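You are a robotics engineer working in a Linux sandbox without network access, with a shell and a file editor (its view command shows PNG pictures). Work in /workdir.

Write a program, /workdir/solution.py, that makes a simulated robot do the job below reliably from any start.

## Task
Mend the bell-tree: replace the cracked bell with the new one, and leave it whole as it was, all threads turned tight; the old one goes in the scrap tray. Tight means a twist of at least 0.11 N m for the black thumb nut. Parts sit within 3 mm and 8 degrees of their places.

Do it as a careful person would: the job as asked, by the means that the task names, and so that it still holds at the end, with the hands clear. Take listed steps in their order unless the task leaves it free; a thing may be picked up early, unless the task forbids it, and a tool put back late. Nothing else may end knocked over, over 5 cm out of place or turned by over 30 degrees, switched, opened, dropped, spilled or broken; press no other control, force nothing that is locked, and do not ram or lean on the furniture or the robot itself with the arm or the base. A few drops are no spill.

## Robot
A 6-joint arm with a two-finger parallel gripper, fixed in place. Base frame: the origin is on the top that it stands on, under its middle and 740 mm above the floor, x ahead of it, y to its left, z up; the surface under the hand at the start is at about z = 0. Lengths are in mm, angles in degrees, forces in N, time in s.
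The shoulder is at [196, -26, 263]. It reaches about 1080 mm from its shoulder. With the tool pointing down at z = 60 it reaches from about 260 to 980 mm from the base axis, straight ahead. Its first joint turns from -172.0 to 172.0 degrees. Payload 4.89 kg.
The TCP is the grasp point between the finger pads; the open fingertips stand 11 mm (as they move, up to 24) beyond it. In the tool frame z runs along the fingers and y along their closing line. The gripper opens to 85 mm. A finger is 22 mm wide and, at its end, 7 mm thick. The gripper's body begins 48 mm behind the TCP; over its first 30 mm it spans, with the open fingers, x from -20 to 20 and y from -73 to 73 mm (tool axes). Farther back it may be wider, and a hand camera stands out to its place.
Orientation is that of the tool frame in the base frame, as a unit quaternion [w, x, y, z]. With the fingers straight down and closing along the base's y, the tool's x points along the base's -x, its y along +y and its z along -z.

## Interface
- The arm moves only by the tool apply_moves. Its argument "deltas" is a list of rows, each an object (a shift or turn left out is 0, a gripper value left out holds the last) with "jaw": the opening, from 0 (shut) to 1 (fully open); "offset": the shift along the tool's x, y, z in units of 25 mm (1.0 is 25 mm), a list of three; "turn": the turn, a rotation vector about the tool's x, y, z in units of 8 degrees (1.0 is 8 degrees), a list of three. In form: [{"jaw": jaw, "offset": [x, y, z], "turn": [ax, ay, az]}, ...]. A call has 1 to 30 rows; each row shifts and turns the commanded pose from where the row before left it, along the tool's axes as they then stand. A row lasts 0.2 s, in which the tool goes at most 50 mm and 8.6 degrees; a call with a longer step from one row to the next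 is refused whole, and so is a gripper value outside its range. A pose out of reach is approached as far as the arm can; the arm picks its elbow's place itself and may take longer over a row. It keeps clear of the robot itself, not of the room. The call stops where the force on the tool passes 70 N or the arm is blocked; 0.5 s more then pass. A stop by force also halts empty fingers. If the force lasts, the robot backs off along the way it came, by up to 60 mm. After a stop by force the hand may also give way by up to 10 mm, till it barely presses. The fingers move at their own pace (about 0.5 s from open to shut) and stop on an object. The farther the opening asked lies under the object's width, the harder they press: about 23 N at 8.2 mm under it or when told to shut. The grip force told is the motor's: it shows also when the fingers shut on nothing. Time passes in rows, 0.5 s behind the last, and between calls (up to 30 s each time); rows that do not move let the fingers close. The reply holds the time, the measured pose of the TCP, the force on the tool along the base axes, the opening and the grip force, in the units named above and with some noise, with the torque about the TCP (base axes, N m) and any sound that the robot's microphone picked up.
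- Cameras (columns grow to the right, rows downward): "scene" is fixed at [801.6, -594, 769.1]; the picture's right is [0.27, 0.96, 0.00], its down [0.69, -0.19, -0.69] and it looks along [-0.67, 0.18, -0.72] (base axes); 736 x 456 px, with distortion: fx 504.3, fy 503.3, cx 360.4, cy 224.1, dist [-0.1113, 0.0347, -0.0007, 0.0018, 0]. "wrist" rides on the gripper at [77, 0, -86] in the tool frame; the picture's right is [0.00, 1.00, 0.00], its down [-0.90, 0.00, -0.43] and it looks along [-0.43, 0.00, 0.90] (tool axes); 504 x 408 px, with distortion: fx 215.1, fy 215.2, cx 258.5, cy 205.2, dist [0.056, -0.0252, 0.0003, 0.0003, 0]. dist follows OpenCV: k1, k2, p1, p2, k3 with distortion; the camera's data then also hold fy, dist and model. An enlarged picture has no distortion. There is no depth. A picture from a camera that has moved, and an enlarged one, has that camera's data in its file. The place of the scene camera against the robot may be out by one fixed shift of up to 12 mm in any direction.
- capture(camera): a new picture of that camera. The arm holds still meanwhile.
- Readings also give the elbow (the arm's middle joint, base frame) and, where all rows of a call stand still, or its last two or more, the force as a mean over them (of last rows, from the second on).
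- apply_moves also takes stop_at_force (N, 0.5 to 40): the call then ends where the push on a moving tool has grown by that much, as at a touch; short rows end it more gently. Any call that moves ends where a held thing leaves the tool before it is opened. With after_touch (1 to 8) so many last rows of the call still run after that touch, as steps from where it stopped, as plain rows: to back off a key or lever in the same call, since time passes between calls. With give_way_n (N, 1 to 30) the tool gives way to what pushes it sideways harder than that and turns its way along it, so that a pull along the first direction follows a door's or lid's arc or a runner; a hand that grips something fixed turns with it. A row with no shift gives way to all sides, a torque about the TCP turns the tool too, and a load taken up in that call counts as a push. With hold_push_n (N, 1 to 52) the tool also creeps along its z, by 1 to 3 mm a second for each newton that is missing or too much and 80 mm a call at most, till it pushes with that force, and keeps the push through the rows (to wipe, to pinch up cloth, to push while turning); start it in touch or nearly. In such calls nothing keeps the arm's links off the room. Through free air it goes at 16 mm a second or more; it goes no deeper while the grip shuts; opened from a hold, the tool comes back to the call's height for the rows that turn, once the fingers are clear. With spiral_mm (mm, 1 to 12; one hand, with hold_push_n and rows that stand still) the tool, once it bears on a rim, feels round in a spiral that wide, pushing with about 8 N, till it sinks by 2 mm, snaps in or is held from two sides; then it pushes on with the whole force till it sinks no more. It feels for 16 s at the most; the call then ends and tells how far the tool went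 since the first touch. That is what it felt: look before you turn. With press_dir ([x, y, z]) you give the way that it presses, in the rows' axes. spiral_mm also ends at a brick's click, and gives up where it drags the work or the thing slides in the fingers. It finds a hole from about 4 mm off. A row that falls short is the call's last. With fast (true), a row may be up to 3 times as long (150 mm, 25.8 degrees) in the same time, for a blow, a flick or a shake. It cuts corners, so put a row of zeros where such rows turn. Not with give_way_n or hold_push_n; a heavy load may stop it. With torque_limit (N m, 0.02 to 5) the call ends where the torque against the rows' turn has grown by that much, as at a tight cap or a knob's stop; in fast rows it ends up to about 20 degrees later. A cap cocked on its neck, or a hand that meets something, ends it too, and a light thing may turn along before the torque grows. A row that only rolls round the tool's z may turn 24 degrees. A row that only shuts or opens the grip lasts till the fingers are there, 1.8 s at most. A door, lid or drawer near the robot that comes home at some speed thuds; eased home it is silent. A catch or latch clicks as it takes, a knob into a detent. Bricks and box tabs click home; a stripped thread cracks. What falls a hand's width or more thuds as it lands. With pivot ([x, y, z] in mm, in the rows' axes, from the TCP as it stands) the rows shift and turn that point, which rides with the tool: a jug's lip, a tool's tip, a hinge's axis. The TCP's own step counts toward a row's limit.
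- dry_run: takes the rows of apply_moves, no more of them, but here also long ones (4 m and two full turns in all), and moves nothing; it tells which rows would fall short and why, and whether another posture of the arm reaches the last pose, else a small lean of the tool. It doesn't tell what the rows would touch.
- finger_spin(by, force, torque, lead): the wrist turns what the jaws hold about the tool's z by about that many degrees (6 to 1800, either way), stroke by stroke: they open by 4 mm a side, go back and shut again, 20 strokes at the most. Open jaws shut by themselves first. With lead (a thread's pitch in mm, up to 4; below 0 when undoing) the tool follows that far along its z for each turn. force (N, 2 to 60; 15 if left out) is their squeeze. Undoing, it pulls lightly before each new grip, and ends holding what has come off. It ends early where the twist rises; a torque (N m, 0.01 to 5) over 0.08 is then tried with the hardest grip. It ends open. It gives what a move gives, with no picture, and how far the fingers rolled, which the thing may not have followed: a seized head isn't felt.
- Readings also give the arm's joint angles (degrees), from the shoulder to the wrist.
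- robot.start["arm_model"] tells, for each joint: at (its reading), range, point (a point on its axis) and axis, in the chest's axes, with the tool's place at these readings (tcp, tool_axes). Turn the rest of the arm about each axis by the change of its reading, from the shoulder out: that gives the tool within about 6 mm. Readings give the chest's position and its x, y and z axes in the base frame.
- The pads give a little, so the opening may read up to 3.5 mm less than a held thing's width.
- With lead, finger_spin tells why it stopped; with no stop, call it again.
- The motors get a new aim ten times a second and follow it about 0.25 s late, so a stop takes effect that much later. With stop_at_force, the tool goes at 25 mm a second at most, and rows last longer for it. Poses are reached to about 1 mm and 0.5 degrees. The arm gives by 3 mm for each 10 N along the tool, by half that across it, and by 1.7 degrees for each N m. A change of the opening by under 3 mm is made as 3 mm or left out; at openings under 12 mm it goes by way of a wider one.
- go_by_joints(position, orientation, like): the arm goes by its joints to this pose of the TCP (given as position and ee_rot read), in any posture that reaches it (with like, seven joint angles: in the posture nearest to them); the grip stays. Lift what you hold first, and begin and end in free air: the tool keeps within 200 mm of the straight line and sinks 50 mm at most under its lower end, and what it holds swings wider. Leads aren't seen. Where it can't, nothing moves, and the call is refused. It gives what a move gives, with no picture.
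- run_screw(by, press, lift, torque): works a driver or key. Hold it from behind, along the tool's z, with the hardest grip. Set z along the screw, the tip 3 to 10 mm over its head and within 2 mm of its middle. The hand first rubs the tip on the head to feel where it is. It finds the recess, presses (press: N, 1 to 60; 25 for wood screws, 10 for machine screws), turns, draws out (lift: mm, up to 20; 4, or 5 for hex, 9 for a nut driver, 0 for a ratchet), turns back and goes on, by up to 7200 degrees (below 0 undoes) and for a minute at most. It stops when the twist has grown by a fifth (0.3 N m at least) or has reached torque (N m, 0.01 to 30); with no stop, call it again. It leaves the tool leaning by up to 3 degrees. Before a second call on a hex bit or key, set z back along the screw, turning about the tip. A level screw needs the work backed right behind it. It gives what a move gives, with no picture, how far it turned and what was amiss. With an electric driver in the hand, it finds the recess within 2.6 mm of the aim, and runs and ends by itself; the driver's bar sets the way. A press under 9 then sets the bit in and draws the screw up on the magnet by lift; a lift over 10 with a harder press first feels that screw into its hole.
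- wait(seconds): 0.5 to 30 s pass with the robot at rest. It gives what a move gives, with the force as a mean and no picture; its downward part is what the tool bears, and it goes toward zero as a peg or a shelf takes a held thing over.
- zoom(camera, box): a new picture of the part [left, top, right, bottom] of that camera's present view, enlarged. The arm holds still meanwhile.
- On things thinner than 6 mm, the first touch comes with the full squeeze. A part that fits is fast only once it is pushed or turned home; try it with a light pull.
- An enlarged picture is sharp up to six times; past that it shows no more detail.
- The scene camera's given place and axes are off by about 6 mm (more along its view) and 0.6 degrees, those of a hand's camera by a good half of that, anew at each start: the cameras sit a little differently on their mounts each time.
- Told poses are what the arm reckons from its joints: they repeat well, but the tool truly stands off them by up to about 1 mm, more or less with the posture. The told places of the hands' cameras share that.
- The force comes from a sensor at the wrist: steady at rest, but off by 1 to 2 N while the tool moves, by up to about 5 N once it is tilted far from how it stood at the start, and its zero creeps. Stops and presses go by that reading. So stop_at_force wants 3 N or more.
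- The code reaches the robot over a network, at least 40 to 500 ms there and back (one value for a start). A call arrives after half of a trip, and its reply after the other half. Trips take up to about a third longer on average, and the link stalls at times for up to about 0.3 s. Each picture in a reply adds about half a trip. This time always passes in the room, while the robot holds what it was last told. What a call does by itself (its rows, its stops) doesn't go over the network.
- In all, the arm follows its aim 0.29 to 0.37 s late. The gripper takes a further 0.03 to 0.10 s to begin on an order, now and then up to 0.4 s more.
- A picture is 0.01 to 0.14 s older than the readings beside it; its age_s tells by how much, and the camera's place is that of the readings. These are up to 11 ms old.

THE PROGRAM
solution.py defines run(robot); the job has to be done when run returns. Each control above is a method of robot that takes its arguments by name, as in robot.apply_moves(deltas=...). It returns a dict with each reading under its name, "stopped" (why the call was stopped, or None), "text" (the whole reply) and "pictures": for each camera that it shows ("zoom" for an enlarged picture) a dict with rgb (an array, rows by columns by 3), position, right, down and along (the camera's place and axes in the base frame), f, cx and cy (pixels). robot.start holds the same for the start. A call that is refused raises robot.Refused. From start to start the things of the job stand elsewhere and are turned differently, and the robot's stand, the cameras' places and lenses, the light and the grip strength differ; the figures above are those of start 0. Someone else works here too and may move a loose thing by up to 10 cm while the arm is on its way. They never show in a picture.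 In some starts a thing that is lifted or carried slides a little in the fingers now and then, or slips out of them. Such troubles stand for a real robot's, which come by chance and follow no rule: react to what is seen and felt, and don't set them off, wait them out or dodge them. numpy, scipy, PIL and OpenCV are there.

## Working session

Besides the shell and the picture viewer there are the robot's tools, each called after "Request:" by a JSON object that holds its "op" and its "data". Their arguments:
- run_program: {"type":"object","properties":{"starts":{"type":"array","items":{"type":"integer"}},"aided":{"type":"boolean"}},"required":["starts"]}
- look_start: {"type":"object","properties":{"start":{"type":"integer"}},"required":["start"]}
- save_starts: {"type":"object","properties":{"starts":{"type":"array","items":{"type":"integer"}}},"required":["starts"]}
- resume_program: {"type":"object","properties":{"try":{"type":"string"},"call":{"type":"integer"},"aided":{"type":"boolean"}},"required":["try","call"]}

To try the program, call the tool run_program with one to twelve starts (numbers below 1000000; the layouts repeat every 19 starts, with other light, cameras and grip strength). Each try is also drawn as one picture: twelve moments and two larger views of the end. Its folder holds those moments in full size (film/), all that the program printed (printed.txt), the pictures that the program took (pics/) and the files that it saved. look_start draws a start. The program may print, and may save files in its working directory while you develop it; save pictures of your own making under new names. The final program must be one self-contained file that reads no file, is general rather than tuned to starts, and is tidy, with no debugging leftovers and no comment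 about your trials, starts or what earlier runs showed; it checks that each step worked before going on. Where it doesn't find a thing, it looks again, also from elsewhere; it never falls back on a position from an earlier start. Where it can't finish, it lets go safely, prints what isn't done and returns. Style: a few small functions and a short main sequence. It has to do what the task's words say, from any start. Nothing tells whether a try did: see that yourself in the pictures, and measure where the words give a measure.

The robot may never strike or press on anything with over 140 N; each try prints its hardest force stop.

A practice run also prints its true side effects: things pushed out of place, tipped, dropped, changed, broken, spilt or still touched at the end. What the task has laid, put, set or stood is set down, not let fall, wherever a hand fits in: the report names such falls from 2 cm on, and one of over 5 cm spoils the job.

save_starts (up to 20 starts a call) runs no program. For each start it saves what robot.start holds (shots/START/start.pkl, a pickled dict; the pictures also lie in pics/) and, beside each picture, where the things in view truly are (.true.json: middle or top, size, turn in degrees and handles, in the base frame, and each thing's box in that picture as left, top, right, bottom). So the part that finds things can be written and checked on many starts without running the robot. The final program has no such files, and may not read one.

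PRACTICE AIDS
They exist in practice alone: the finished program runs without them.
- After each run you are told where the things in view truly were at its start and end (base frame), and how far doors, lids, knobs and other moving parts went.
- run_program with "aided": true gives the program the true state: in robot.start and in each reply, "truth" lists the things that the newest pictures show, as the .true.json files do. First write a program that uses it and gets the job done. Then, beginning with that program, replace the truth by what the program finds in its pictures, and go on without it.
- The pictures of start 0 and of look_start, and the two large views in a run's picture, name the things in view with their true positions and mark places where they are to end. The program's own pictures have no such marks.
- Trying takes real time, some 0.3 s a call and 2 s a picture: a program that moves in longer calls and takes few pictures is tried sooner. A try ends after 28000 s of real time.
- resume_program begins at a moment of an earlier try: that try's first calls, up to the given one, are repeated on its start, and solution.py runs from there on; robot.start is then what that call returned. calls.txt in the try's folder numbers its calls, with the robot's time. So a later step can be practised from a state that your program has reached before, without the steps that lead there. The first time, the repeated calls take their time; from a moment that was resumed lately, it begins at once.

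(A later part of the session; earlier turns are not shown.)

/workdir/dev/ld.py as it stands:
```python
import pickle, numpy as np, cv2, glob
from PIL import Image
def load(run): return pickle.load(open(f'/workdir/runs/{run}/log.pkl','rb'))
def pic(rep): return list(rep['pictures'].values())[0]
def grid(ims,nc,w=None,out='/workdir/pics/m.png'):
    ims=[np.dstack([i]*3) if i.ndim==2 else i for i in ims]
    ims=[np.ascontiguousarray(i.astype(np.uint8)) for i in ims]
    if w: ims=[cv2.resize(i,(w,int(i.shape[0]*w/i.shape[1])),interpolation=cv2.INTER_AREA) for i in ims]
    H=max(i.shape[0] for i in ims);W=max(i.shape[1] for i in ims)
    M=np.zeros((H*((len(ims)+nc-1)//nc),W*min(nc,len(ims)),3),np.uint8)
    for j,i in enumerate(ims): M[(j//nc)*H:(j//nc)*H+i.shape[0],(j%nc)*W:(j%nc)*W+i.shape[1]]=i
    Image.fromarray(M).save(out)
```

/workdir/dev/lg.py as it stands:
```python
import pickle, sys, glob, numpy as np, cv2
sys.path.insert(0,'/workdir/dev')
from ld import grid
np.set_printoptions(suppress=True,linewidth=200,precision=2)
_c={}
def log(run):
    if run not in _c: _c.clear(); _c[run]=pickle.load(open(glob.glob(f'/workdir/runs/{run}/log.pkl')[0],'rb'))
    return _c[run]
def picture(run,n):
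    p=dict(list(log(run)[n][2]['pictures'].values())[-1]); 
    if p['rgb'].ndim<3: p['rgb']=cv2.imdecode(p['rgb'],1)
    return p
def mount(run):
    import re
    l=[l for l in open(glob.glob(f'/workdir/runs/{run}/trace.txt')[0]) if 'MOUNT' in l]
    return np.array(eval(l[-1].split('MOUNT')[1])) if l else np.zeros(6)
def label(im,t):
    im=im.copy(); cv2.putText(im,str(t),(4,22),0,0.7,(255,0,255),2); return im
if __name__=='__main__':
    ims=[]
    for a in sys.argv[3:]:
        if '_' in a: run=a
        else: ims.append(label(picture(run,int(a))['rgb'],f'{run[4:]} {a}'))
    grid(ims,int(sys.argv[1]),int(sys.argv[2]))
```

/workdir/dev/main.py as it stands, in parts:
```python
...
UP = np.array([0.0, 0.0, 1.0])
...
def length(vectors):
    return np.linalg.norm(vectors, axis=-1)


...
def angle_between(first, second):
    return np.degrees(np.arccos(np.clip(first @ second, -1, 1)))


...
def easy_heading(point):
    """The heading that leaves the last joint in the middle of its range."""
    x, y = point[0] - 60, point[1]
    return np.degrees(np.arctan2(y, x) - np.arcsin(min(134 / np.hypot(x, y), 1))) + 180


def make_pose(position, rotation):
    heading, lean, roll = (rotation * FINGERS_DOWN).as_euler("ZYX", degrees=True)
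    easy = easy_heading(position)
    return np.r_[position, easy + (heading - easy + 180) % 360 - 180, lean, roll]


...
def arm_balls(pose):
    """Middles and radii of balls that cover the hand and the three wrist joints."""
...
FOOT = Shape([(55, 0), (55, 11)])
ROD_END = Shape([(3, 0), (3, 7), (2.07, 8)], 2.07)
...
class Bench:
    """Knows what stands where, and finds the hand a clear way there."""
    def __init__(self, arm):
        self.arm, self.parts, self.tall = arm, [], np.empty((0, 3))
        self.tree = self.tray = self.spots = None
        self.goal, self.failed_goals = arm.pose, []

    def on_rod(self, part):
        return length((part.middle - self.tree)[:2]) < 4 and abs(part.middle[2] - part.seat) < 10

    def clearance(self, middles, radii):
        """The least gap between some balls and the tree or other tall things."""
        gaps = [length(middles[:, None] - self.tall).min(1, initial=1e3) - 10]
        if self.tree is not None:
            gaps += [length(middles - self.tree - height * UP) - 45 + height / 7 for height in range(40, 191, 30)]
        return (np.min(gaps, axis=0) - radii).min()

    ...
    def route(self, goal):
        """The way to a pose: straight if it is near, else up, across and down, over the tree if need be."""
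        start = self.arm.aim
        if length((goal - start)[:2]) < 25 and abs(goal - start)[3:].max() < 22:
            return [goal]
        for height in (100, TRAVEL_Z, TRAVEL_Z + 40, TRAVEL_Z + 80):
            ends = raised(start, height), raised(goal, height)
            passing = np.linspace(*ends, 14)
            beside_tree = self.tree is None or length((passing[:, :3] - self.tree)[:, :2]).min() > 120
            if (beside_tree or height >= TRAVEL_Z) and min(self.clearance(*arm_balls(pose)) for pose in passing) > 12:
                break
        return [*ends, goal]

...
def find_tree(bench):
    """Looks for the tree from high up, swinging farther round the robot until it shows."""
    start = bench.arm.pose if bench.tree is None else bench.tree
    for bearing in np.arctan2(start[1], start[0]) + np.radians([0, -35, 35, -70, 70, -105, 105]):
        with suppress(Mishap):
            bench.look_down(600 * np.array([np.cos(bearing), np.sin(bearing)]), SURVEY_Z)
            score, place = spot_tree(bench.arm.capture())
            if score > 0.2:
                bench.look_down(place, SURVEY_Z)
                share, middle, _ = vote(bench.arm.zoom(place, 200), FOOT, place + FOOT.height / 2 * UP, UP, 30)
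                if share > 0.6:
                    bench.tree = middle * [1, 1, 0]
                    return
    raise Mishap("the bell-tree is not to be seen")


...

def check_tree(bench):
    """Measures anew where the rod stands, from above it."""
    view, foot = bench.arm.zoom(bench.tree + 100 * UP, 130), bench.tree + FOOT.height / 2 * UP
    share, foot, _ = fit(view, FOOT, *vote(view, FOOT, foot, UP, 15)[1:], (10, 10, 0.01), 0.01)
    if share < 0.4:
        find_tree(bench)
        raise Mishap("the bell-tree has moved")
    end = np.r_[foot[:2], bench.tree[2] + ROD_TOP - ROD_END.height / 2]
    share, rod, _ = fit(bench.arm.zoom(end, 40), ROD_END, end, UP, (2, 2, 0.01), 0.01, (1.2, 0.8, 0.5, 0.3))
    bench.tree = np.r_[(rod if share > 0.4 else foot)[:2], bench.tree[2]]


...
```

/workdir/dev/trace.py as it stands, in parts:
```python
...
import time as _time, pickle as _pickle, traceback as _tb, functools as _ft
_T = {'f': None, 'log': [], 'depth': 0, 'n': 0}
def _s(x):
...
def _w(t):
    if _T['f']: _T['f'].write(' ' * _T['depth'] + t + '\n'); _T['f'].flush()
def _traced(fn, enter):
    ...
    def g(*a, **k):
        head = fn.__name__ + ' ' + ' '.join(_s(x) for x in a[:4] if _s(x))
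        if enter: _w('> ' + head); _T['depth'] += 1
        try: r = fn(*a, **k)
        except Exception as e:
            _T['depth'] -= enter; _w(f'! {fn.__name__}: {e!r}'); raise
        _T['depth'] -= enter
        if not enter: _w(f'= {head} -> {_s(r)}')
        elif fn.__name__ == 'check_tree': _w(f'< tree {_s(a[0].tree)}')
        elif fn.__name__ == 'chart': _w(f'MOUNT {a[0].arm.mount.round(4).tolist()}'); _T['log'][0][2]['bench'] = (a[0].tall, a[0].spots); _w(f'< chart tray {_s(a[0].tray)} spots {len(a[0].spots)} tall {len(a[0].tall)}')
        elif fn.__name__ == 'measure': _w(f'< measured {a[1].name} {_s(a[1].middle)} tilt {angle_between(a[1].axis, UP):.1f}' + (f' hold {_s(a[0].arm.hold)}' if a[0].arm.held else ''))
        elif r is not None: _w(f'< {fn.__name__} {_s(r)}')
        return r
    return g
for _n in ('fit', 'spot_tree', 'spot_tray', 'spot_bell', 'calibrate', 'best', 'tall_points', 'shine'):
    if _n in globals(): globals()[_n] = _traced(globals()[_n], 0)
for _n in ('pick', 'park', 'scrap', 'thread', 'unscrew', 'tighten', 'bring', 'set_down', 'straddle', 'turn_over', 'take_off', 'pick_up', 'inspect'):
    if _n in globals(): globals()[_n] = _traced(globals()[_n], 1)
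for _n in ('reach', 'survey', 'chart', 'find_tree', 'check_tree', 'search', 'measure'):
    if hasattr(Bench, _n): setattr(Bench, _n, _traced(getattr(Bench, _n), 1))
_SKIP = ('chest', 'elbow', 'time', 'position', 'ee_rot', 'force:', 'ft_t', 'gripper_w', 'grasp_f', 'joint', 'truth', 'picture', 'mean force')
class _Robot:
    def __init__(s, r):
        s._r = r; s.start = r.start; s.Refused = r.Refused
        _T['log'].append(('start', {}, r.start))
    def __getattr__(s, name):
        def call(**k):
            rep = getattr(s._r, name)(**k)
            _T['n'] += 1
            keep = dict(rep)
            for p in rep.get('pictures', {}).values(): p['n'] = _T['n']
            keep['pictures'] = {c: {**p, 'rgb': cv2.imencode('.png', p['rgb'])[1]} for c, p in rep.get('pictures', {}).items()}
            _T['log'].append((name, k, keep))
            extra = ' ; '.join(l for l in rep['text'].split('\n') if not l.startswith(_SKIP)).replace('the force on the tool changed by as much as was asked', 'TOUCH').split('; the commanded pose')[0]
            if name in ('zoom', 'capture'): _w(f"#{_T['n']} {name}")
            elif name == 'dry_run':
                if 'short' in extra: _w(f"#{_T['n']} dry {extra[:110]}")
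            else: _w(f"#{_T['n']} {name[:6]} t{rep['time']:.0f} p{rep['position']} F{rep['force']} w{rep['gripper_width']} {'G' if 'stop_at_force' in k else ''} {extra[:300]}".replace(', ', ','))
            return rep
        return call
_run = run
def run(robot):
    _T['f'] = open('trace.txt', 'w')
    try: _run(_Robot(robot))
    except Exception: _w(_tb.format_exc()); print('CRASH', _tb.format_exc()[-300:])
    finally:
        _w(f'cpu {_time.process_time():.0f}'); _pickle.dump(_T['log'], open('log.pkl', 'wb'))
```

```bash
cd /workdir && python - <<'E'
s=open('dev/main.py').read()
def rep(a,b):
    global s
    assert s.count(a)==1,(a,s.count(a)); s=s.replace(a,b)
rep('''    def clearance(self, middles, radii):''','''    def tree_is_at(self, place):
        shift = (place - self.tree) * [1, 1, 0]
        for part in filter(self.on_rod, self.parts):
            part.middle = part.middle + shift
        self.tree = self.tree + shift

    def clearance(self, middles, radii):''')
rep('''        self.tree = self.tray = self.spots = None
''','''        self.tree, self.tray, self.spots = arm.pose[:3] * [1, 1, 0], None, None
''')
rep('''        gaps = [length(middles[:, None] - self.tall).min(1, initial=1e3) - 10]
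        if self.tree is not None:
            gaps += [length(middles - self.tree - height * UP) - 45 + height / 7 for height in range(40, 191, 30)]
''','''        gaps = [length(middles - self.tree - height * UP) - 45 + height / 7 for height in range(40, 191, 30)]
        gaps.append(length(middles[:, None] - self.tall).min(1, initial=1e3) - 10)
''')
rep("beside_tree = self.tree is None or length","beside_tree = length")
rep('''    start = bench.arm.pose if bench.tree is None else bench.tree
    for bearing in np.arctan2(start[1], start[0])''','''    for bearing in np.arctan2(bench.tree[1], bench.tree[0])''')
rep('''                    bench.tree = middle * [1, 1, 0]
                    return
''','''                    return bench.tree_is_at(middle)
''')
rep("    bench.tree = np.r_[(rod if share > 0.4 else foot)[:2], bench.tree[2]]","    bench.tree_is_at(rod if share > 0.4 else foot)")
rep('''            check_tree(bench)
            part.middle = bench.tree + part.seat * UP
''','''            check_tree(bench)
''')
rep('''            check_tree(bench)
            if bench.on_rod(part):
                return
            break
''','''            return check_tree(bench)
''')
open('dev/main.py','w').write(s)

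t=open('dev/trace.py').read()
t=t[:t.index("        if not enter: _w(f'= {head}")]+'''        if not enter: _w(f'= {head} -> {_s(r)}')
        elif fn.__name__ == 'check_tree': _w(f'< tree {_s(a[0].tree)}')
        elif fn.__name__ == 'find_tray': _w(f'< tray {_s(a[0].tray)}')
        elif fn.__name__ == 'chart': _w(f'MOUNT {a[0].arm.mount.round(4).tolist()}'); _T['log'][0][2]['bench'] = (a[0].tall, a[0].spots); _w(f'< chart tray {_s(a[0].tray)} spots {len(a[0].spots)} tall {len(a[0].tall)}')
        elif fn.__name__ == 'measure': _w(f'< measured {a[1].name} {_s(a[1].middle)} tilt {angle_between(a[1].axis, UP):.1f}' + (f' hold {_s(a[0].arm.hold)}' if a[0].arm.held else '') + _truth(a[1]))
        elif fn.__name__ == 'identify': _w(f'< IDENT {r} {a[1].name} {_s(a[1].middle)} tilt {angle_between(a[1].axis, UP):.1f}' + _truth(a[1]))
        elif r is not None: _w(f'< {fn.__name__} {_s(r)}')
        return r
    return g
def _truth(part):
    rep = [r for n, k, r in _T['log'] if r.get('pictures')][-1]
    key = {'nut': 'nut', 'spa': 'spacer', 'bel': 'brass', 'new': 'new', 'cra': 'cracked'}[part.name[:3]]
    c = [t for t in rep.get('truth', []) if key in t['name'] and 'centre' in t]
    if not c: return ''
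    t = min(c, key=lambda t: length(t['centre'] - part.middle))
    return f" TRUE {[int(v) for v in t['centre']]} {t.get('tilt')}"
for _n in ('spot_tree', 'spot_tray', 'spot_bell', 'calibrate', 'best', 'in_tray'):
    if _n in globals(): globals()[_n] = _traced(globals()[_n], 0)
_fit = fit
def fit(view, shape, *a, **k):
    r = _fit(view, shape, *a, **k)
    if shape in (FOOT, ROD_END): _w(f'= fit {_s(view)} {_s(shape)} -> {_s(r[:2])}')
    return r
for _n in ('pick', 'park', 'scrap', 'thread', 'unscrew', 'fasten', 'bring', 'straddle', 'survey', 'chart', 'find_tree', 'find_tray', 'find_spare', 'check_tree', 'search', 'measure', 'identify', 'clear_hand'):
    if _n in globals(): globals()[_n] = _traced(globals()[_n], 1)
Bench.reach = _traced(Bench.reach, 0)
_init = Bench.__init__
def _init2(s, arm):
    _init(s, arm); _T['bench'] = s
Bench.__init__ = _init2
_SKIP = ('chest', 'elbow', 'time', 'position', 'ee_rot', 'force:', 'ft_t', 'gripper_w', 'grasp_f', 'joint', 'truth', 'picture', 'mean force')
class _Robot:
    def __init__(s, r):
        s._r = r; s.start = r.start; s.Refused = r.Refused
        _T['log'].append(('start', {}, r.start))
        s.rng = np.random.default_rng(int(abs(r.start['pictures']['wrist']['rgb'].astype(int).sum())) + _SALT)
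        s.left = None; s.was = None; s.dropped = {}
    def inject(s, k):
        arm = _T['bench'].arm if 'bench' in _T else None
        held = arm and arm.held
        if held is not s.was:
            s.was, s.left = held, None
            if held and s.dropped.get(held.name, 0) < _MAXD and s.rng.random() < _DROP: s.left = int(s.rng.integers(0, 22))
        if s.left is None or 'stop_at_force' in k: return None
        rows = k['deltas']
        if s.left >= len(rows):
            s.left = max(s.left - len(rows) - 2, 0); return None
        rows = [dict(r) for r in rows[:s.left + 2]]; rows[s.left]['jaw'] = min((arm.width + 8) / 85, 1); s.left = None
        s.dropped[held.name] = s.dropped.get(held.name, 0) + 1
        s._r.apply_moves(deltas=rows)
        rep = s._r.apply_moves(deltas=[{'jaw': 0}]); _T['extra'] = _T.get('extra', 0) + 1
        rep['stopped'] = 'the held thing left the tool'; rep['text'] += f"\\nINJECTED (calls +{_T['extra']}): the held thing left the tool"
        return rep
    def __getattr__(s, name):
        def call(**k):
            rep = (name == 'apply_moves' and _DROP and s.inject(k)) or getattr(s._r, name)(**k)
'''+t[t.index("            _T['n'] += 1"):]
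t=t.replace("_T = {'f'","_DROP, _MAXD, _SALT = 0, 1, 0\ndef print(*a): _w('PRINT ' + ' '.join(map(str, a)))\n_T = {'f'")
t=t.replace("print('CRASH', _tb.format_exc()[-300:])","__import__('builtins').print('CRASH', _tb.format_exc()[-300:])")
open('dev/trace.py','w').write(t)
E
cat > dev/build.sh <<'E'
#!/bin/bash
# build.sh DROP MAXD SALT
cd /workdir; cat dev/main.py dev/trace.py | sed "s/^_DROP, _MAXD, _SALT = .*/_DROP, _MAXD, _SALT = ${1:-0}, ${2:-1}, ${3:-0}/" > solution.py; python -c "import solution"
E
chmod +x dev/build.sh; dev/build.sh 0.5 1 0; python -m pyflakes dev/main.py 2>&1 | head; nproc
```

```text
python3.13: No module named pyflakes
2
```

Request:
{"op": "run_program", "data": {"starts": [0,1,7,9], "aided": true}}

```text
start 0: the program ran to its end; ended at 918 s after 493 calls; force stops 0; side effects: none; picture: runs/014_start0/film.png
truly, at the start (base frame, mm): bell tree stand middle [229.0, -491.0, 97.0], turned 146.0 degrees; brass bell middle [229.0, -491.0, 52.0], turned 146.0 degrees; brass bell middle [229.0, -491.0, 75.0], turned 146.0 degrees; brass bell middle [229.0, -491.0, 99.0], turned 146.0 degrees; new bell middle [-9.0, -339.0, 23.0], turned -120.0 degrees; brass bell middle [229.0, -491.0, 147.0], turned 146.0 degrees; brass bell middle [229.0, -491.0, 171.0], turned 146.0 degrees; black thumb nut middle [229.0, -491.0, 190.0], turned 146.0 degrees; cracked bell middle [229.0, -491.0, 123.0], turned 146.0 degrees; scrap tray top [329.0, -633.0, 4.0], turned 135.0 degrees; bell tree leaflet middle [-177.0, -459.0, 133.0], turned 129.0 degrees; scrap tray middle [329.0, -633.0, 13.0], turned 135.0 degrees
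truly, at the end (base frame, mm): bell tree stand middle [229.0, -491.0, 97.0], turned 146.0 degrees; brass bell middle [229.0, -491.0, 52.0], turned 146.0 degrees; brass bell middle [229.0, -491.0, 75.0], turned 146.0 degrees; brass bell middle [229.0, -491.0, 99.0], turned 146.0 degrees; new bell middle [228.0, -492.0, 123.0], turned -126.0 degrees; brass bell middle [229.0, -491.0, 147.0], turned -167.0 degrees; brass bell middle [229.0, -491.0, 171.0], turned 161.0 degrees; black thumb nut middle [229.0, -491.0, 190.0], turned 50.0 degrees; cracked bell middle [330.0, -634.0, 15.0], turned 139.0 degrees; scrap tray top [329.0, -633.0, 4.0], turned 135.0 degrees; scrap tray middle [329.0, -633.0, 13.0], turned 135.0 degrees; felted board middle [30.0, -334.0, 6.0], turned 134.0 degrees

start 1: the program ran to its end; ended at 872 s after 413 calls; force stops 0; side effects: none; picture: runs/014_start1/film.png
truly, at the start (base frame, mm): bell tree stand middle [268.0, -478.0, 97.0], turned -162.0 degrees; brass bell middle [268.0, -478.0, 52.0], turned -162.0 degrees; brass bell middle [268.0, -478.0, 75.0], turned -162.0 degrees; brass bell middle [268.0, -478.0, 99.0], turned -162.0 degrees; new bell middle [28.0, -455.0, 20.0], turned -170.0 degrees; brass bell middle [268.0, -478.0, 147.0], turned -162.0 degrees; brass bell middle [268.0, -478.0, 171.0], turned -162.0 degrees; black thumb nut middle [268.0, -478.0, 190.0], turned -162.0 degrees; cracked bell middle [268.0, -478.0, 123.0], turned -162.0 degrees; scrap tray top [360.0, -667.0, 4.0], turned 131.0 degrees; felted board middle [74.0, -378.0, 6.0], turned 135.0 degrees; bell tree leaflet middle [-159.0, -505.0, 133.0], turned 132.0 degrees
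truly, at the end (base frame, mm): bell tree stand middle [268.0, -478.0, 97.0], turned -163.0 degrees; brass bell middle [268.0, -478.0, 52.0], turned -163.0 degrees; brass bell middle [268.0, -478.0, 75.0], turned -163.0 degrees; brass bell middle [268.0, -478.0, 99.0], turned -163.0 degrees; new bell middle [269.0, -479.0, 123.0], turned -169.0 degrees; brass bell middle [269.0, -478.0, 147.0], turned -163.0 degrees; brass bell middle [268.0, -478.0, 171.0], turned -149.0 degrees; black thumb nut middle [268.0, -478.0, 190.0], turned -140.0 degrees; cracked bell middle [361.0, -666.0, 15.0], turned 128.0 degrees; scrap tray top [360.0, -667.0, 4.0], turned 131.0 degrees; scrap tray middle [360.0, -667.0, 13.0], turned 131.0 degrees; felted board middle [74.0, -378.0, 6.0], turned 135.0 degrees

start 7: the program ran to its end; ended at 1118 s after 584 calls; force stops 0; side effects: bells leaflet on the floor; picture: runs/014_start7/film.png
truly, at the start (base frame, mm): bell tree stand middle [582.0, -298.0, 97.0], turned 168.0 degrees; brass bell middle [582.0, -298.0, 52.0], turned 168.0 degrees; brass bell middle [582.0, -298.0, 75.0], turned 168.0 degrees; brass bell middle [582.0, -298.0, 99.0], turned 168.0 degrees; new bell middle [261.0, -190.0, 23.0], turned 123.0 degrees; brass bell middle [582.0, -298.0, 147.0], turned 168.0 degrees; brass bell middle [582.0, -298.0, 171.0], turned 168.0 degrees; black thumb nut middle [582.0, -298.0, 190.0], turned 168.0 degrees; cracked bell middle [582.0, -298.0, 123.0], turned 168.0 degrees; scrap tray top [734.0, -213.0, 4.0], turned -176.0 degrees
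truly, at the end (base frame, mm): bell tree stand middle [583.0, -298.0, 97.0], turned 168.0 degrees; brass bell middle [583.0, -298.0, 52.0], turned 168.0 degrees; brass bell middle [583.0, -298.0, 75.0], turned 168.0 degrees; brass bell middle [583.0, -298.0, 99.0], turned 168.0 degrees; new bell middle [583.0, -298.0, 123.0], turned 122.0 degrees; brass bell middle [583.0, -297.0, 147.0], turned 169.0 degrees; brass bell middle [583.0, -298.0, 171.0], turned -81.0 degrees; black thumb nut middle [583.0, -298.0, 190.0], turned -173.0 degrees; cracked bell middle [733.0, -214.0, 15.0], turned -132.0 degrees; scrap tray top [734.0, -213.0, 4.0], turned -176.0 degrees; scrap tray middle [734.0, -213.0, 13.0], turned -176.0 degrees; felted board middle [320.0, -215.0, 6.0], turned 180.0 degrees

start 9: the program ran to its end; ended at 798 s after 345 calls; force stops 0; side effects: none; picture: runs/014_start9/film.png
truly, at the start (base frame, mm): bell tree stand middle [577.0, -248.0, 97.0], turned -179.0 degrees; brass bell middle [577.0, -248.0, 52.0], turned -179.0 degrees; brass bell middle [577.0, -248.0, 75.0], turned -179.0 degrees; brass bell middle [577.0, -248.0, 99.0], turned -179.0 degrees; new bell middle [373.0, -267.0, 19.0], turned -169.0 degrees; brass bell middle [577.0, -248.0, 147.0], turned -179.0 degrees; brass bell middle [577.0, -248.0, 171.0], turned -179.0 degrees; black thumb nut middle [577.0, -248.0, 190.0], turned -179.0 degrees; cracked bell middle [577.0, -248.0, 123.0], turned -179.0 degrees; scrap tray top [730.0, -215.0, 4.0], turned 180.0 degrees; bell tree leaflet middle [233.0, -444.0, 133.0], turned -178.0 degrees; felted board middle [306.0, -207.0, 6.0], turned -175.0 degrees
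truly, at the end (base frame, mm): bell tree stand middle [577.0, -248.0, 97.0], turned -179.0 degrees; brass bell middle [577.0, -248.0, 52.0], turned -179.0 degrees; brass bell middle [577.0, -248.0, 75.0], turned -179.0 degrees; brass bell middle [577.0, -249.0, 99.0], turned -180.0 degrees; new bell middle [577.0, -249.0, 123.0], turned 165.0 degrees; brass bell middle [576.0, -248.0, 147.0], turned 150.0 degrees; brass bell middle [577.0, -248.0, 171.0], turned -165.0 degrees; black thumb nut middle [577.0, -248.0, 190.0], turned -107.0 degrees; cracked bell middle [728.0, -215.0, 15.0], turned -169.0 degrees; scrap tray top [730.0, -215.0, 4.0], turned 180.0 degrees; scrap tray middle [730.0, -215.0, 13.0], turned 180.0 degrees; felted board middle [306.0, -207.0, 6.0], turned -175.0 degrees; bell tree leaflet middle [233.0, -444.0, 133.0], turned -178.0 degrees
```

```bash
cd /workdir && cat > dev/sm.sh <<'E'
#!/bin/bash
for d in /workdir/runs/$1; do echo "== $(basename $d) $(tail -1 $d/trace.txt)"; grep -E 'PRINT|IDENT|INJECTED|leant|Traceback|crack[^e]|left the tool' $d/trace.txt | sed -E 's/^ +//; s/PRINT Trying again: the/ */; s/apply_ (t[0-9]+) (p[^ ]+) .*(INJ).*/\1 \2 \3/; s/< IDENT//; s/([0-9])\.[0-9]+/\1/g; s/ slipped out of the fingers/ slip/' | cut -c1-${2:-110} | tr '\n' '|' | sed 's/|#/\n#/g'; echo; done
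E
chmod +x dev/sm.sh; dev/sm.sh '014*'
```

```text
== 014_start0 cpu 37
 True new bell [-8 -337 22] tilt 0 TRUE [-9, -339, 23] 0
#72 t263 p[109,-530,198] INJ| * nut slip.| True nut [107 -552 10] tilt 176 TRUE [108, -551, 8] 180
#116 apply_ t308 p[180,-627,54] F[7,0,3] w28  the forearm leant on something,up to 19 N
#117 apply_ t310 p[180,-626,22] F[7,-0,4] w28 G the forearm leant on something,up to 4 N
#170 t379 p[356,-432,230] INJ| * bell 2 slip.| True bell 2 [323 -436 7] tilt 0 TRUE [323, -438, 11] 0
#283 t526 p[307,-341,232] INJ| * spacer 2 slip.| True spacer 2 [304 -337 7] tilt 22 TRUE [300, -340, 11] 0| * bell 2 is not where it should be.| True bell 2 [405 -436 8] tilt 0 TRUE [405, -437, 11] 0
#385 t644 p[230,-496,224] INJ| * spacer 1 slip.| True spacer 1 [227 -490 170] tilt 1 TRUE [228, -491, 169] 0| True nut [228 -490 190] tilt 1 TRUE [229, -491, 190] 0|
== 014_start1 cpu 27
 True new bell [29 -455 19] tilt 20 TRUE [28, -455, 20] 20
#66 t267 p[389,-387,64] INJ| * nut slip.| True nut [391 -390 10] tilt 2 TRUE [391, -389, 8] 0
#168 t402 p[260,-488,233] INJ| * spacer 2 slip.| True spacer 2 [268 -478 147] tilt 0 TRUE [268, -478, 145] 0
#329 t616 p[275,-481,208] INJ| * bell 1 slip.| True bell 1 [268 -478 171] tilt 0 TRUE [268, -478, 171] 0| True nut [269 -478 190] tilt 1 TRUE [268, -478, 190] 0|
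== 014_start7 cpu 46
 True new bell [260 -188 21] tilt 0 TRUE [261, -190, 23] 0
#83 t292 p[525,-160,198] INJ| * bell 1 slip.| True bell 1 [489 -153 11] tilt 179 TRUE [490, -154, 11] 180| * bell 1 is not where it should be.| True bell 1 [489 -153 12] tilt 179 TRUE [490, -154, 11] 180
#137 apply_ t361 p[641,-433,96] F[2,0,-0] w45  the forearm leant on something,up to 70 N ; hardest press of ba| * arm was stopped on its way.
#140 apply_ t365 p[607,-451,67] F[1,0,0] w45  the forearm leant on something,up to 20 N ; hardest press of bas
#141 apply_ t367 p[608,-452,35] F[1,1,-0] w45 G the forearm leant on something,up to 17 N ; hardest press of b
#142 apply_ t370 p[608,-452,32] F[1,1,-0] w45 G the forearm leant on something,up to 43 N ; hardest press of b
#143 apply_ t371 p[608,-452,33] F[1,0,0] w62  the forearm leant on something,up to 21 N ; hardest press of bas
#144 apply_ t372 p[607,-451,70] F[1,0,0] w62  the forearm leant on something,up to 21 N ; hardest press of bas| * bell 1 is not where it should be.| True bell 1 [630 -394 12] tilt 178 TRUE [631, -394, 11] 180| * bell 1 is not where it should be.| True bell 1 [590 -425 12] tilt 179 TRUE [590, -425, 11] 180
#218 apply_ t473 p[525,-470,61] F[2,1,-0] w45  the forearm leant on something,up to 27 N ; hardest press of ba
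#219 apply_ t475 p[527,-475,39] F[1,1,0] w45 G the forearm leant on something,up to 52 N ; hardest press of ba| * bell 1 did not meet the surface where it should.
#220 apply_ t477 p[526,-470,50] F[1,1,-0] w45  the forearm leant on something,up to 51 N ; hardest press of ba| * bell 1 is not where it should be.| True bell 1 [687 -385 8] tilt 1 TRUE [687, -386, 11] 0
#374 t690 p[608,-496,168] INJ| * spacer 2 slip.| True spacer 2 [617 -487 8] tilt 21 TRUE [613, -491, 11] 0| * spacer 2 needs another grip.| True spacer 2 [513 -143 6] tilt 22 TRUE [510, -149, 11] 0| * spacer 2 is not where it should be.| True spacer 2 [434 -155 14] tilt 3 TRUE [435, -155, 11] 0| True nut [582 -297 190] tilt 1 TRUE [583, -298, 190] 0|
== 014_start9 cpu 22
 True new bell [371 -267 18] tilt 17 TRUE [373, -267, 19] 17
#66 t267 p[612,-97,233] INJ| * nut slip.| True nut [634 -141 11] tilt 2 TRUE [635, -140, 8] 0| True nut [576 -249 190] tilt 2 TRUE [577, -248, 190] 0|
```

View /workdir/runs/014_start7/film.png

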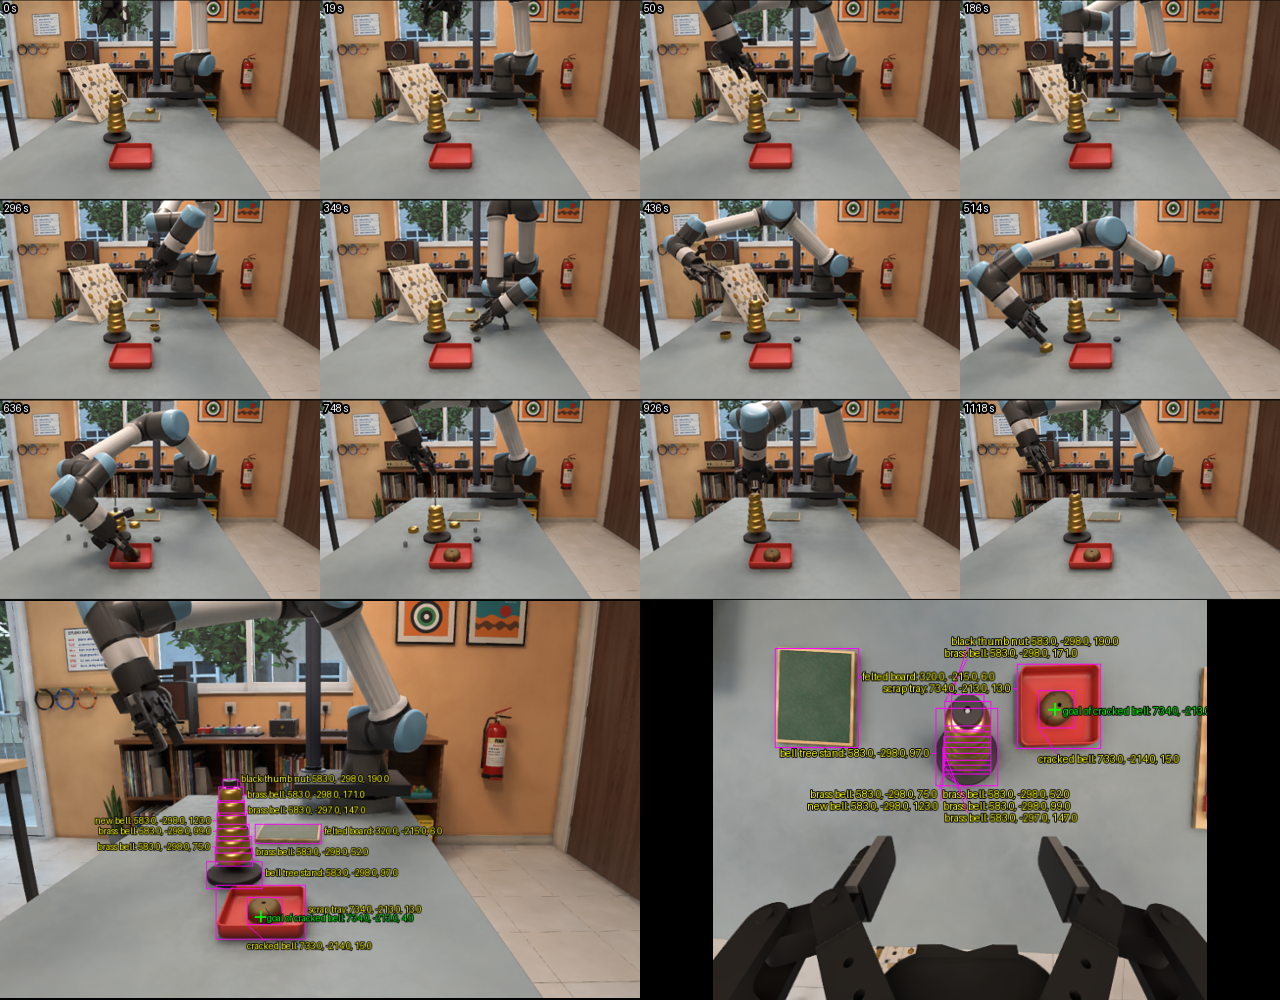

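```bash
cd /workdir && python - <<'E'
import sys; sys.path.insert(0,'dev')
from lg import *
from main import *
for run,ns in (('014_start0',(114,116,117,118)),('014_start7',(135,137,138,140,142,216,218,219,220))):
    L=log(run)
    for n in ns:
        r=L[n][2]
        if 'position' not in r: continue
        p=make_pose(np.array(r['position']),Rotation.from_quat(np.roll(r['ee_rot'],-1)))
        print(n,p.round(),'turn',round(p[3]-easy_heading(p)),r['joint angles'],r['elbow'],arm_balls(p)[0][-3:].round().tolist())
print(L[137][2]['text'][-700:])
print(L[0][2]['arm_model'])
t=L[0][2]['bench'][0]; print(len(t)); print(t[::max(len(t)//25,1)].round().tolist())
E
grep -n -E 'reach|leant' runs/014_start7/trace.txt | sed -n '18,62p' | sed -E 's/ +/ /g' | cut -c1-120
```

```text
116 [ 180. -627.   54.   59.  -58.    0.] turn -29 [-98.4, 65.4, 0.0, 51.1, 60.4, 71.5, 12.2] [10.2, -383.1, 439.9] [[77.0, -804.0, 183.0], [85.0, -749.0, 265.0], [-41.0, -730.0, 265.0]]
117 [ 180. -627.   23.   59.  -58.    0.] turn -29 [-98.5, 67.9, 0.0, 51.0, 62.7, 71.5, 12.2] [9.1, -391.3, 423.0] [[76.0, -804.0, 150.0], [84.0, -749.0, 233.0], [-41.0, -730.0, 233.0]]
118 [ 180. -626.   22.   59.  -58.    0.] turn -29 [-98.5, 68.0, 0.0, 51.0, 62.7, 71.4, 12.2] [9.0, -390.9, 421.9] [[76.0, -804.0, 149.0], [84.0, -749.0, 233.0], [-42.0, -730.0, 233.0]]
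135 [ 490. -144.   39.   84.   50.    0.] turn -61 [-12.2, 43.1, 0.0, 130.4, 179.5, 139.8, 81.7] [345.0, -53.9, 573.0] [[513.0, 40.0, 194.0], [415.0, 61.0, 184.0], [389.0, -64.0, 184.0]]
137 [ 641. -434.   96.   76.  -57.   -2.] turn -57 [-59.6, 63.0, 0.0, 50.3, 66.8, 52.5, 29.0] [257.9, -322.9, 456.0] [[585.0, -628.0, 228.0], [550.0, -569.0, 301.0], [440.0, -633.0, 301.0]]
138 [ 641. -434.  116.   76.  -57.   -2.] turn -57 [-59.5, 61.7, 0.0, 49.8, 65.1, 52.5, 29.0] [256.2, -318.9, 465.0] [[585.0, -628.0, 248.0], [550.0, -569.0, 321.0], [440.0, -633.0, 321.0]]
140 [ 608. -452.   67.   71.  -58.   -0.] turn -59 [-63.0, 63.3, 0.0, 54.8, 70.3, 52.2, 29.0] [238.9, -335.0, 453.9] [[540.0, -645.0, 196.0], [509.0, -586.0, 270.0], [396.0, -643.0, 270.0]]
142 [ 608. -453.   33.   72.  -58.   -1.] turn -58 [-63.0, 65.9, 0.0, 54.9, 73.7, 52.2, 29.0] [242.9, -341.9, 437.1] [[540.0, -645.0, 163.0], [509.0, -584.0, 236.0], [396.0, -642.0, 236.0]]
216 [ 599. -426.   38.   -5.   50.   -0.] turn -136 [-40.5, 70.2, 0.0, 41.3, 67.7, 116.3, 155.3] [367.8, -254.9, 407.0] [[783.0, -442.0, 194.0], [728.0, -395.0, 263.0], [645.0, -491.0, 263.0]]
218 [ 526. -471.   62.   65.  -72.   -1.] turn -58 [-71.8, 65.4, 0.0, 57.4, 57.2, 48.2, 16.6] [188.0, -365.1, 439.9] [[424.0, -677.0, 136.0], [412.0, -638.0, 227.0], [291.0, -678.0, 227.0]]
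219 [ 527. -475.   39.   66.  -71.   -3.] turn -56 [-71.8, 67.6, 0.0, 56.4, 59.3, 48.3, 16.6] [189.1, -370.9, 425.0] [[425.0, -680.0, 116.0], [411.0, -640.0, 207.0], [291.0, -679.0, 207.0]]
220 [ 526. -471.   51.   64.  -72.   -0.] turn -59 [-71.8, 66.4, 0.0, 57.1, 57.9, 48.2, 16.6] [189.1, -367.9, 433.1] [[424.0, -677.0, 125.0], [411.0, -638.0, 216.0], [291.0, -678.0, 216.0]]
time: 361.2
position: [641.0, -433.9, 96.0]
ee_rot: [-0.282, 0.698, 0.535, 0.383]
force: [2.1, 0.6, -0.3]
ft_torque: [-0.03, 0.19, 0.21]
gripper_width: 45.9
grasp_force: 40.4
joint angles: [-59.6, 63.0, 0.0, 50.3, 66.8, 52.5, 29.0]
elbow: [257.9, -322.9, 456.0]
joints allow a turn about the tool's z of: [140.0, -200.0]
the forearm leant on something, up to 70 N
chest position: [-0.0, 0.2, 263.1]
chest axes: [[1.0, 0.0, 0.0], [0.0, 1.0, 0.0], [0.0, 0.0, 1.0]]
hardest press of base, trunk or arm so far: 69 N
stops so far: 1
stopped in row 26: the arm was blocked (forearm on something outside); the commanded pose is now the measured one
{'at': [-48.74, 6.42, 0.0, 87.66, 94.07, 90.0, -48.72], 'range': [[-170.0, 170.0], [-95.0, 112.0], [0.0, 0.0], [2.0, 164.0], [-66.0, 273.0], [-170.0, 170.0], [-175.0, 175.0]], 'point': [[60.0, 0.0, 0.0], [163.7, 91.0, 0.0], [163.7, 91.0, 0.0], [96.6, -31.1, 422.4], [354.5, -325.0, 394.5], [449.9, -241.2, 394.5], [515.9, -316.4, 294.5]], 'axis': [[0.0, 0.0, 1.0], [0.7517, 0.6595, 0.0], [0.0, 0.0, 0.0], [0.7517, 0.6595, 0.0], [-0.7517, -0.6595, 0.0], [-0.6595, 0.7517, 0.0001], [-0.0001, 0.0, -1.0]], 'slides': [False, False, False, False, False, False, False], 'tcp': [515.9, -316.4, 152.5], 'tool_axes': [[-1.0, 0.0003, 0.0001], [0.0003, 1.0, 0.0], [-0.0001, 0.0, -1.0]]}
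204
[[392.0, -505.0, 156.0], [243.0, -468.0, 153.0], [166.0, -452.0, 154.0], [374.0, -507.0, 168.0], [221.0, -448.0, 113.0], [380.0, -478.0, 113.0], [270.0, -481.0, 124.0], [386.0, -463.0, 81.0], [379.0, -468.0, 114.0], [236.0, -473.0, 153.0], [287.0, -467.0, 123.0], [42.0, -393.0, 76.0], [257.0, -422.0, 73.0], [289.0, -510.0, 189.0], [347.0, -472.0, 114.0], [330.0, -493.0, 154.0], [246.0, -430.0, 78.0], [354.0, -515.0, 184.0], [271.0, -437.0, 66.0], [352.0, -453.0, 65.0], [285.0, -456.0, 113.0], [362.0, -489.0, 135.0], [318.0, -459.0, 78.0], [260.0, -428.0, 73.0], [345.0, -457.0, 76.0], [215.0, -439.0, 81.0]]
137: = reach <20> -> [607.1 -320.6 269.5 137.4 -25.0 -0.0]
146: = reach <20> -> [647.1 -372.0 269.5 61.4 -25.0 -0.0]
150: = reach <20> -> [643.9 -378.0 269.5 61.4 -25.0 -0.0]
156: = reach <20> -> [416.4 -313.0 269.5 54.2 -25.0 -0.0]
160: = reach <20> -> [380.5 -297.5 269.5 53.1 -25.0 -0.0]
167: = reach <120> [0.00 0.00 40.00] -> [497.6 -150.2 24.0 23.2 50.0 -0.0]
180: = reach <20> -> [606.8 -320.5 269.5 137.4 -25.0 -0.0]
189: = reach <20> -> [647.6 -372.0 269.5 61.4 -25.0 -0.0]
193: = reach <20> -> [643.7 -378.1 269.5 61.4 -25.0 -0.0]
199: = reach <20> -> [423.1 -320.5 269.5 68.3 -25.0 0.0]
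203: = reach <20> -> [421.9 -321.8 269.5 68.0 -25.0 0.0]
210: = reach <120> [0.00 0.00 40.00] -> [490.8 -145.3 24.1 83.2 50.0 -0.0]
222: #137 apply_ t361 p[641.0,-433.9,96.0] F[2.1,0.6,-0.3] w45.9 the forearm leant on something,up to 70 N ; hardest pre
223: ! reach: Mishap('the arm was stopped on its way')
229: #140 apply_ t365 p[607.5,-451.9,67.1] F[1.8,0.4,0.4] w45.9 the forearm leant on something,up to 20 N ; hardest pres
230: = reach <960> [0.00 0.00 36.00] -> [607.4 -451.5 29.7 70.6 -58.0 -0.0]
231: #141 apply_ t367 p[608.0,-452.0,35.8] F[1.8,1.0,-0.2] w45.9 G the forearm leant on something,up to 17 N ; hardest p
232: #142 apply_ t370 p[608.3,-452.8,32.7] F[1.6,1.0,-0.2] w45.9 G the forearm leant on something,up to 43 N ; hardest p
233: #143 apply_ t371 p[608.3,-452.0,33.5] F[1.8,0.5,0.7] w62.2 the forearm leant on something,up to 21 N ; hardest pres
234: #144 apply_ t372 p[607.9,-451.3,70.1] F[1.3,0.8,0.6] w62.2 the forearm leant on something,up to 21 N ; hardest pres
249: = reach <20> -> [607.0 -320.9 269.5 137.4 -25.0 -0.0]
258: = reach <20> -> [647.1 -372.0 269.5 61.4 -25.0 -0.0]
262: = reach <20> -> [644.1 -378.2 269.5 61.4 -25.0 0.0]
268: = reach <20> -> [476.5 -556.4 269.5 40.6 -25.0 -0.0]
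272: = reach <20> -> [500.4 -520.1 269.5 44.1 -25.0 -0.0]
279: = reach <120> [0.00 0.00 40.00] -> [639.1 -394.8 24.4 -0.8 50.0 -0.0]
285: = reach <120> [0.00 0.00 40.00] -> [639.9 -394.3 23.2 -0.7 50.0 -0.0]
298: = reach <960> [0.00 0.00 36.00] -> [566.8 -470.6 29.6 66.9 -58.0 -0.0]
316: = reach <20> -> [606.7 -320.5 269.5 137.4 -25.0 -0.0]
325: = reach <20> -> [647.3 -372.0 269.5 61.4 -25.0 -0.0]
329: = reach <20> -> [643.8 -378.5 269.5 61.4 -25.0 -0.0]
335: = reach <20> -> [461.7 -598.1 269.5 52.0 -25.0 -0.0]
339: = reach <20> -> [485.9 -572.9 269.5 54.8 -25.0 -0.0]
346: = reach <120> [0.00 0.00 40.00] -> [598.5 -426.4 24.8 -5.1 50.0 -0.0]
352: = reach <120> [0.00 0.00 40.00] -> [599.1 -426.0 23.3 -5.1 50.0 -0.0]
362: #218 apply_ t473 p[525.9,-470.7,61.8] F[2.5,1.6,-0.2] w45.1 the forearm leant on something,up to 27 N ; hardest pre
363: = reach <960> [0.00 0.00 36.00] -> [525.9 -470.9 26.6 64.1 -72.0 0.0]
364: #219 apply_ t475 p[527.0,-475.0,39.4] F[1.9,1.1,0.3] w45.1 G the forearm leant on something,up to 52 N ; hardest pr
368: #220 apply_ t477 p[526.1,-470.9,50.8] F[1.7,1.8,-0.3] w45.1 the forearm leant on something,up to 51 N ; hardest pre
371: = reach <960> [0.00 0.00 36.00] -> [689.6 -372.1 26.6 79.8 -72.0 -0.0]
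390: = reach <20> -> [606.8 -320.8 269.5 137.4 -25.0 -0.0]
399: = reach <20> -> [647.2 -372.2 269.5 61.4 -25.0 0.0]
403: = reach <20> -> [643.5 -378.4 269.5 61.4 -25.0 0.0]
409: = reach <20> -> [575.2 -495.1 269.5 49.8 -25.0 -0.0]
413: = reach <20> -> [563.4 -519.5 269.5 47.7 -25.0 0.0]
```

```bash
cd /workdir && for r in 014_start0 014_start7; do grep -E -B3 '! measure' runs/$r/trace.txt | grep -E 'zoom|best' | sed -E 's/ +/ /g' | tr '\n' ' ' | sed 's/#/\n#/g'; done; echo; grep 'measured bell 2' runs/014_start0/trace.txt | head -3; grep -E -B4 'measured spacer 2|IDENT True spacer 2' runs/014_start7/trace.txt | grep -E 'zoom|measured|IDENT' | sed -E 's/ +/ /g' | tr '\n' ' ' | sed 's/#/\n#/g' | cut -c1-150
```

```text
 
#328 zoom  = best -> (0.16,[366.12 -411.87 9.66],[0.181 0.274 0.945])  
#106 zoom  = best -> (0.40,[489.48 -153.24 10.56],[-0.009 -0.005 -1.000])  
#146 zoom  = best -> (0.08,[620.80 -436.67 28.26],[-0.064 0.947 0.314])  
#186 zoom  = best -> (0.08,[563.72 -450.73 26.52],[0.668 0.654 0.355])  
#228 zoom  = best -> (0.07,[683.42 -351.15 25.08],[0.133 0.803 0.581])  
#433 zoom  = best -> (0.00,[511.50 -167.69 6.26],[-0.206 -0.316 0.926]) 
  < measured bell 2 [322.75 -437.79 9.86] tilt 0.1 TRUE [323, -438, 11] 0
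  < measured bell 2 [358.52 -402.00 10.37] tilt 0.1 TRUE [359, -402, 11] 0
  < measured bell 2 [404.03 -436.85 9.84] tilt 0.0 TRUE [405, -437, 11] 0
 
#320 zoom  < measured spacer 2 [611.45 -488.46 12.09] tilt 0.4 TRUE [612, -489, 11] 0  
#367 zoom  < measured spacer 2 [611.15 -488.84 12.14] tilt 0.4 TRUE [612, -489, 11] 0  
#372 zoom  < measured spacer 2 [611.48 -488.59 27.15] tilt 0.5 hold ([-2.96 -0.41 16.75],[0.627 -0.002 -0.779]) TRUE [612, -489, 26] 0  
#394 zoom  < IDENT True spacer 2 [617.11 -487.30 8.29] tilt 21.7 TRUE [613, -491, 11] 0  
#397 zoom  < measured spacer 2 [616.48 -487.56 8.10] tilt 21.6 TRUE [613, -491, 11] 0  
#403 zoom  < measured spacer 2 [610.95 -489.68 26.99] tilt 6.7 hold ([1.88 0.47 19.11],[0.322 -0.014 -0.947]) TRUE [611, -490, 26] 7  
#412 zoom  < measured spacer 2 [510.18 -148.83 11.86] tilt 1.0 TRUE [510, -149, 11] 0  
#430 zoom  < IDENT True spacer 2 [513.55 -143.60 6.26] tilt 22.2 TRUE [510, -149, 11] 0  
#453 zoom  < IDENT True spacer 2 [434.59 -155.75 14.02] tilt 3.9 TRUE [435, -155, 11] 0  
#456 zoom  < measured spacer 2 [434.64 -154.36 11.98] tilt 0.5 TRUE [435, -155, 11] 0  
#459 zoom  < measured spacer 2 [434.53 -154.69 11.95] tilt 0.5 TRUE [435, -155, 11] 0  
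#465 zoom  < measured spacer 2 [434.42 -154.25 27.00] tilt 0.7 hold ([-2.59 0.39 16.58],[0.613 -0.001 -0.790]) TRUE [435, -155, 26] 0  
#468 zoom  < measured spacer 2 [582.23 -297.97 209.13] tilt 4.0 hold ([-2.04 -0.34 17.29],[0.589 0.065 -0.805]) TRUE [583, -297, 208] 1 
```

```bash
cd /workdir && python dev/lg.py 4 380 014_start7 106 394 397 403 430 433 453 468; grep -E '^ *#(4[0-3][0-9]) apply' runs/014_start7/trace.txt | sed -E 's/ +/ /g' | cut -c1-100 | tail -14; grep -c 'moved' runs/014_start0/calls.txt; python - <<'E'
import sys; sys.path.insert(0,'/workdir/dev')
from lg import *
for run,key,near in (('014_start0','brass',(380,-420)),('014_start7','spacer',(470,-150))):
    last=None
    for n,(name,k,r) in enumerate(log(run)):
        for t in r.get('truth',[]) if r.get('pictures') else []:
            if key in t['name'] and np.hypot(*(np.array(t['centre'][:2])-near))<60 and t['centre']!=last: last=t['centre']; print(run,n,r.get('time'),last,t['yaw'])
E
```

```text
 #410 apply_ t740 p[516.7,-145.5,69.3] F[0.2,1.9,-1.3] w31.4 hardest press of base,trunk or arm so f
 #411 apply_ t742 p[516.7,-145.5,69.1] F[0.2,1.8,-1.2] w85.1 hardest press of base,trunk or arm so f
 #414 apply_ t745 p[516.0,-145.1,231.8] F[0.1,1.3,-1.5] w85.1 hardest press of base,trunk or arm so 
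 #416 apply_ t748 p[607.5,-320.3,268.7] F[1.8,2.3,-1.0] w85.1 hardest press of base,trunk or arm so 
 #420 apply_ t751 p[648.3,-370.9,270.0] F[1.1,0.9,-0.2] w85.1 hardest press of base,trunk or arm so 
 #423 apply_ t752 p[645.2,-377.2,269.7] F[1.5,0.6,-0.4] w85.1 hardest press of base,trunk or arm so 
 #426 apply_ t755 p[408.7,-296.7,269.1] F[1.8,-0.2,-0.2] w85.1 hardest press of base,trunk or arm so
 #429 apply_ t758 p[409.6,-295.6,268.9] F[1.2,-0.2,-0.2] w85.1 hardest press of base,trunk or arm so
 #432 apply_ t764 p[508.7,-154.9,59.3] F[0.2,1.0,-0.9] w85.1 hardest press of base,trunk or arm so f
 #434 apply_ t766 p[508.9,-155.0,59.6] F[0.1,1.1,-0.3] w85.1 hardest press of base,trunk or arm so f
 #435 apply_ t768 p[509.3,-155.2,99.7] F[0.7,1.6,-1.2] w85.1 hardest press of base,trunk or arm so f
 #436 apply_ t769 p[509.3,-155.2,99.7] F[0.4,1.5,-1.1] w85.1 hardest press of base,trunk or arm so f
 #437 apply_ t771 p[508.3,-155.0,232.1] F[0.6,1.6,-1.6] w85.1 hardest press of base,trunk or arm so 
 #439 apply_ t774 p[607.1,-319.7,269.4] F[1.4,1.4,-0.8] w85.1 hardest press of base,trunk or arm so 
0
014_start0 177 None [323.0, -438.0, 11.0] -167.0
014_start0 206 None [359.0, -402.0, 11.0] -161.0
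014_start0 328 None [402.0, -435.0, 11.0] -161.0
014_start0 335 None [405.0, -437.0, 11.0] -161.0
014_start0 359 None [405.0, -437.0, 25.0] -161.0
014_start7 412 None [510.0, -149.0, 11.0] 179.0
014_start7 433 None [435.0, -155.0, 11.0] 179.0
014_start7 465 None [435.0, -155.0, 26.0] 179.0
```

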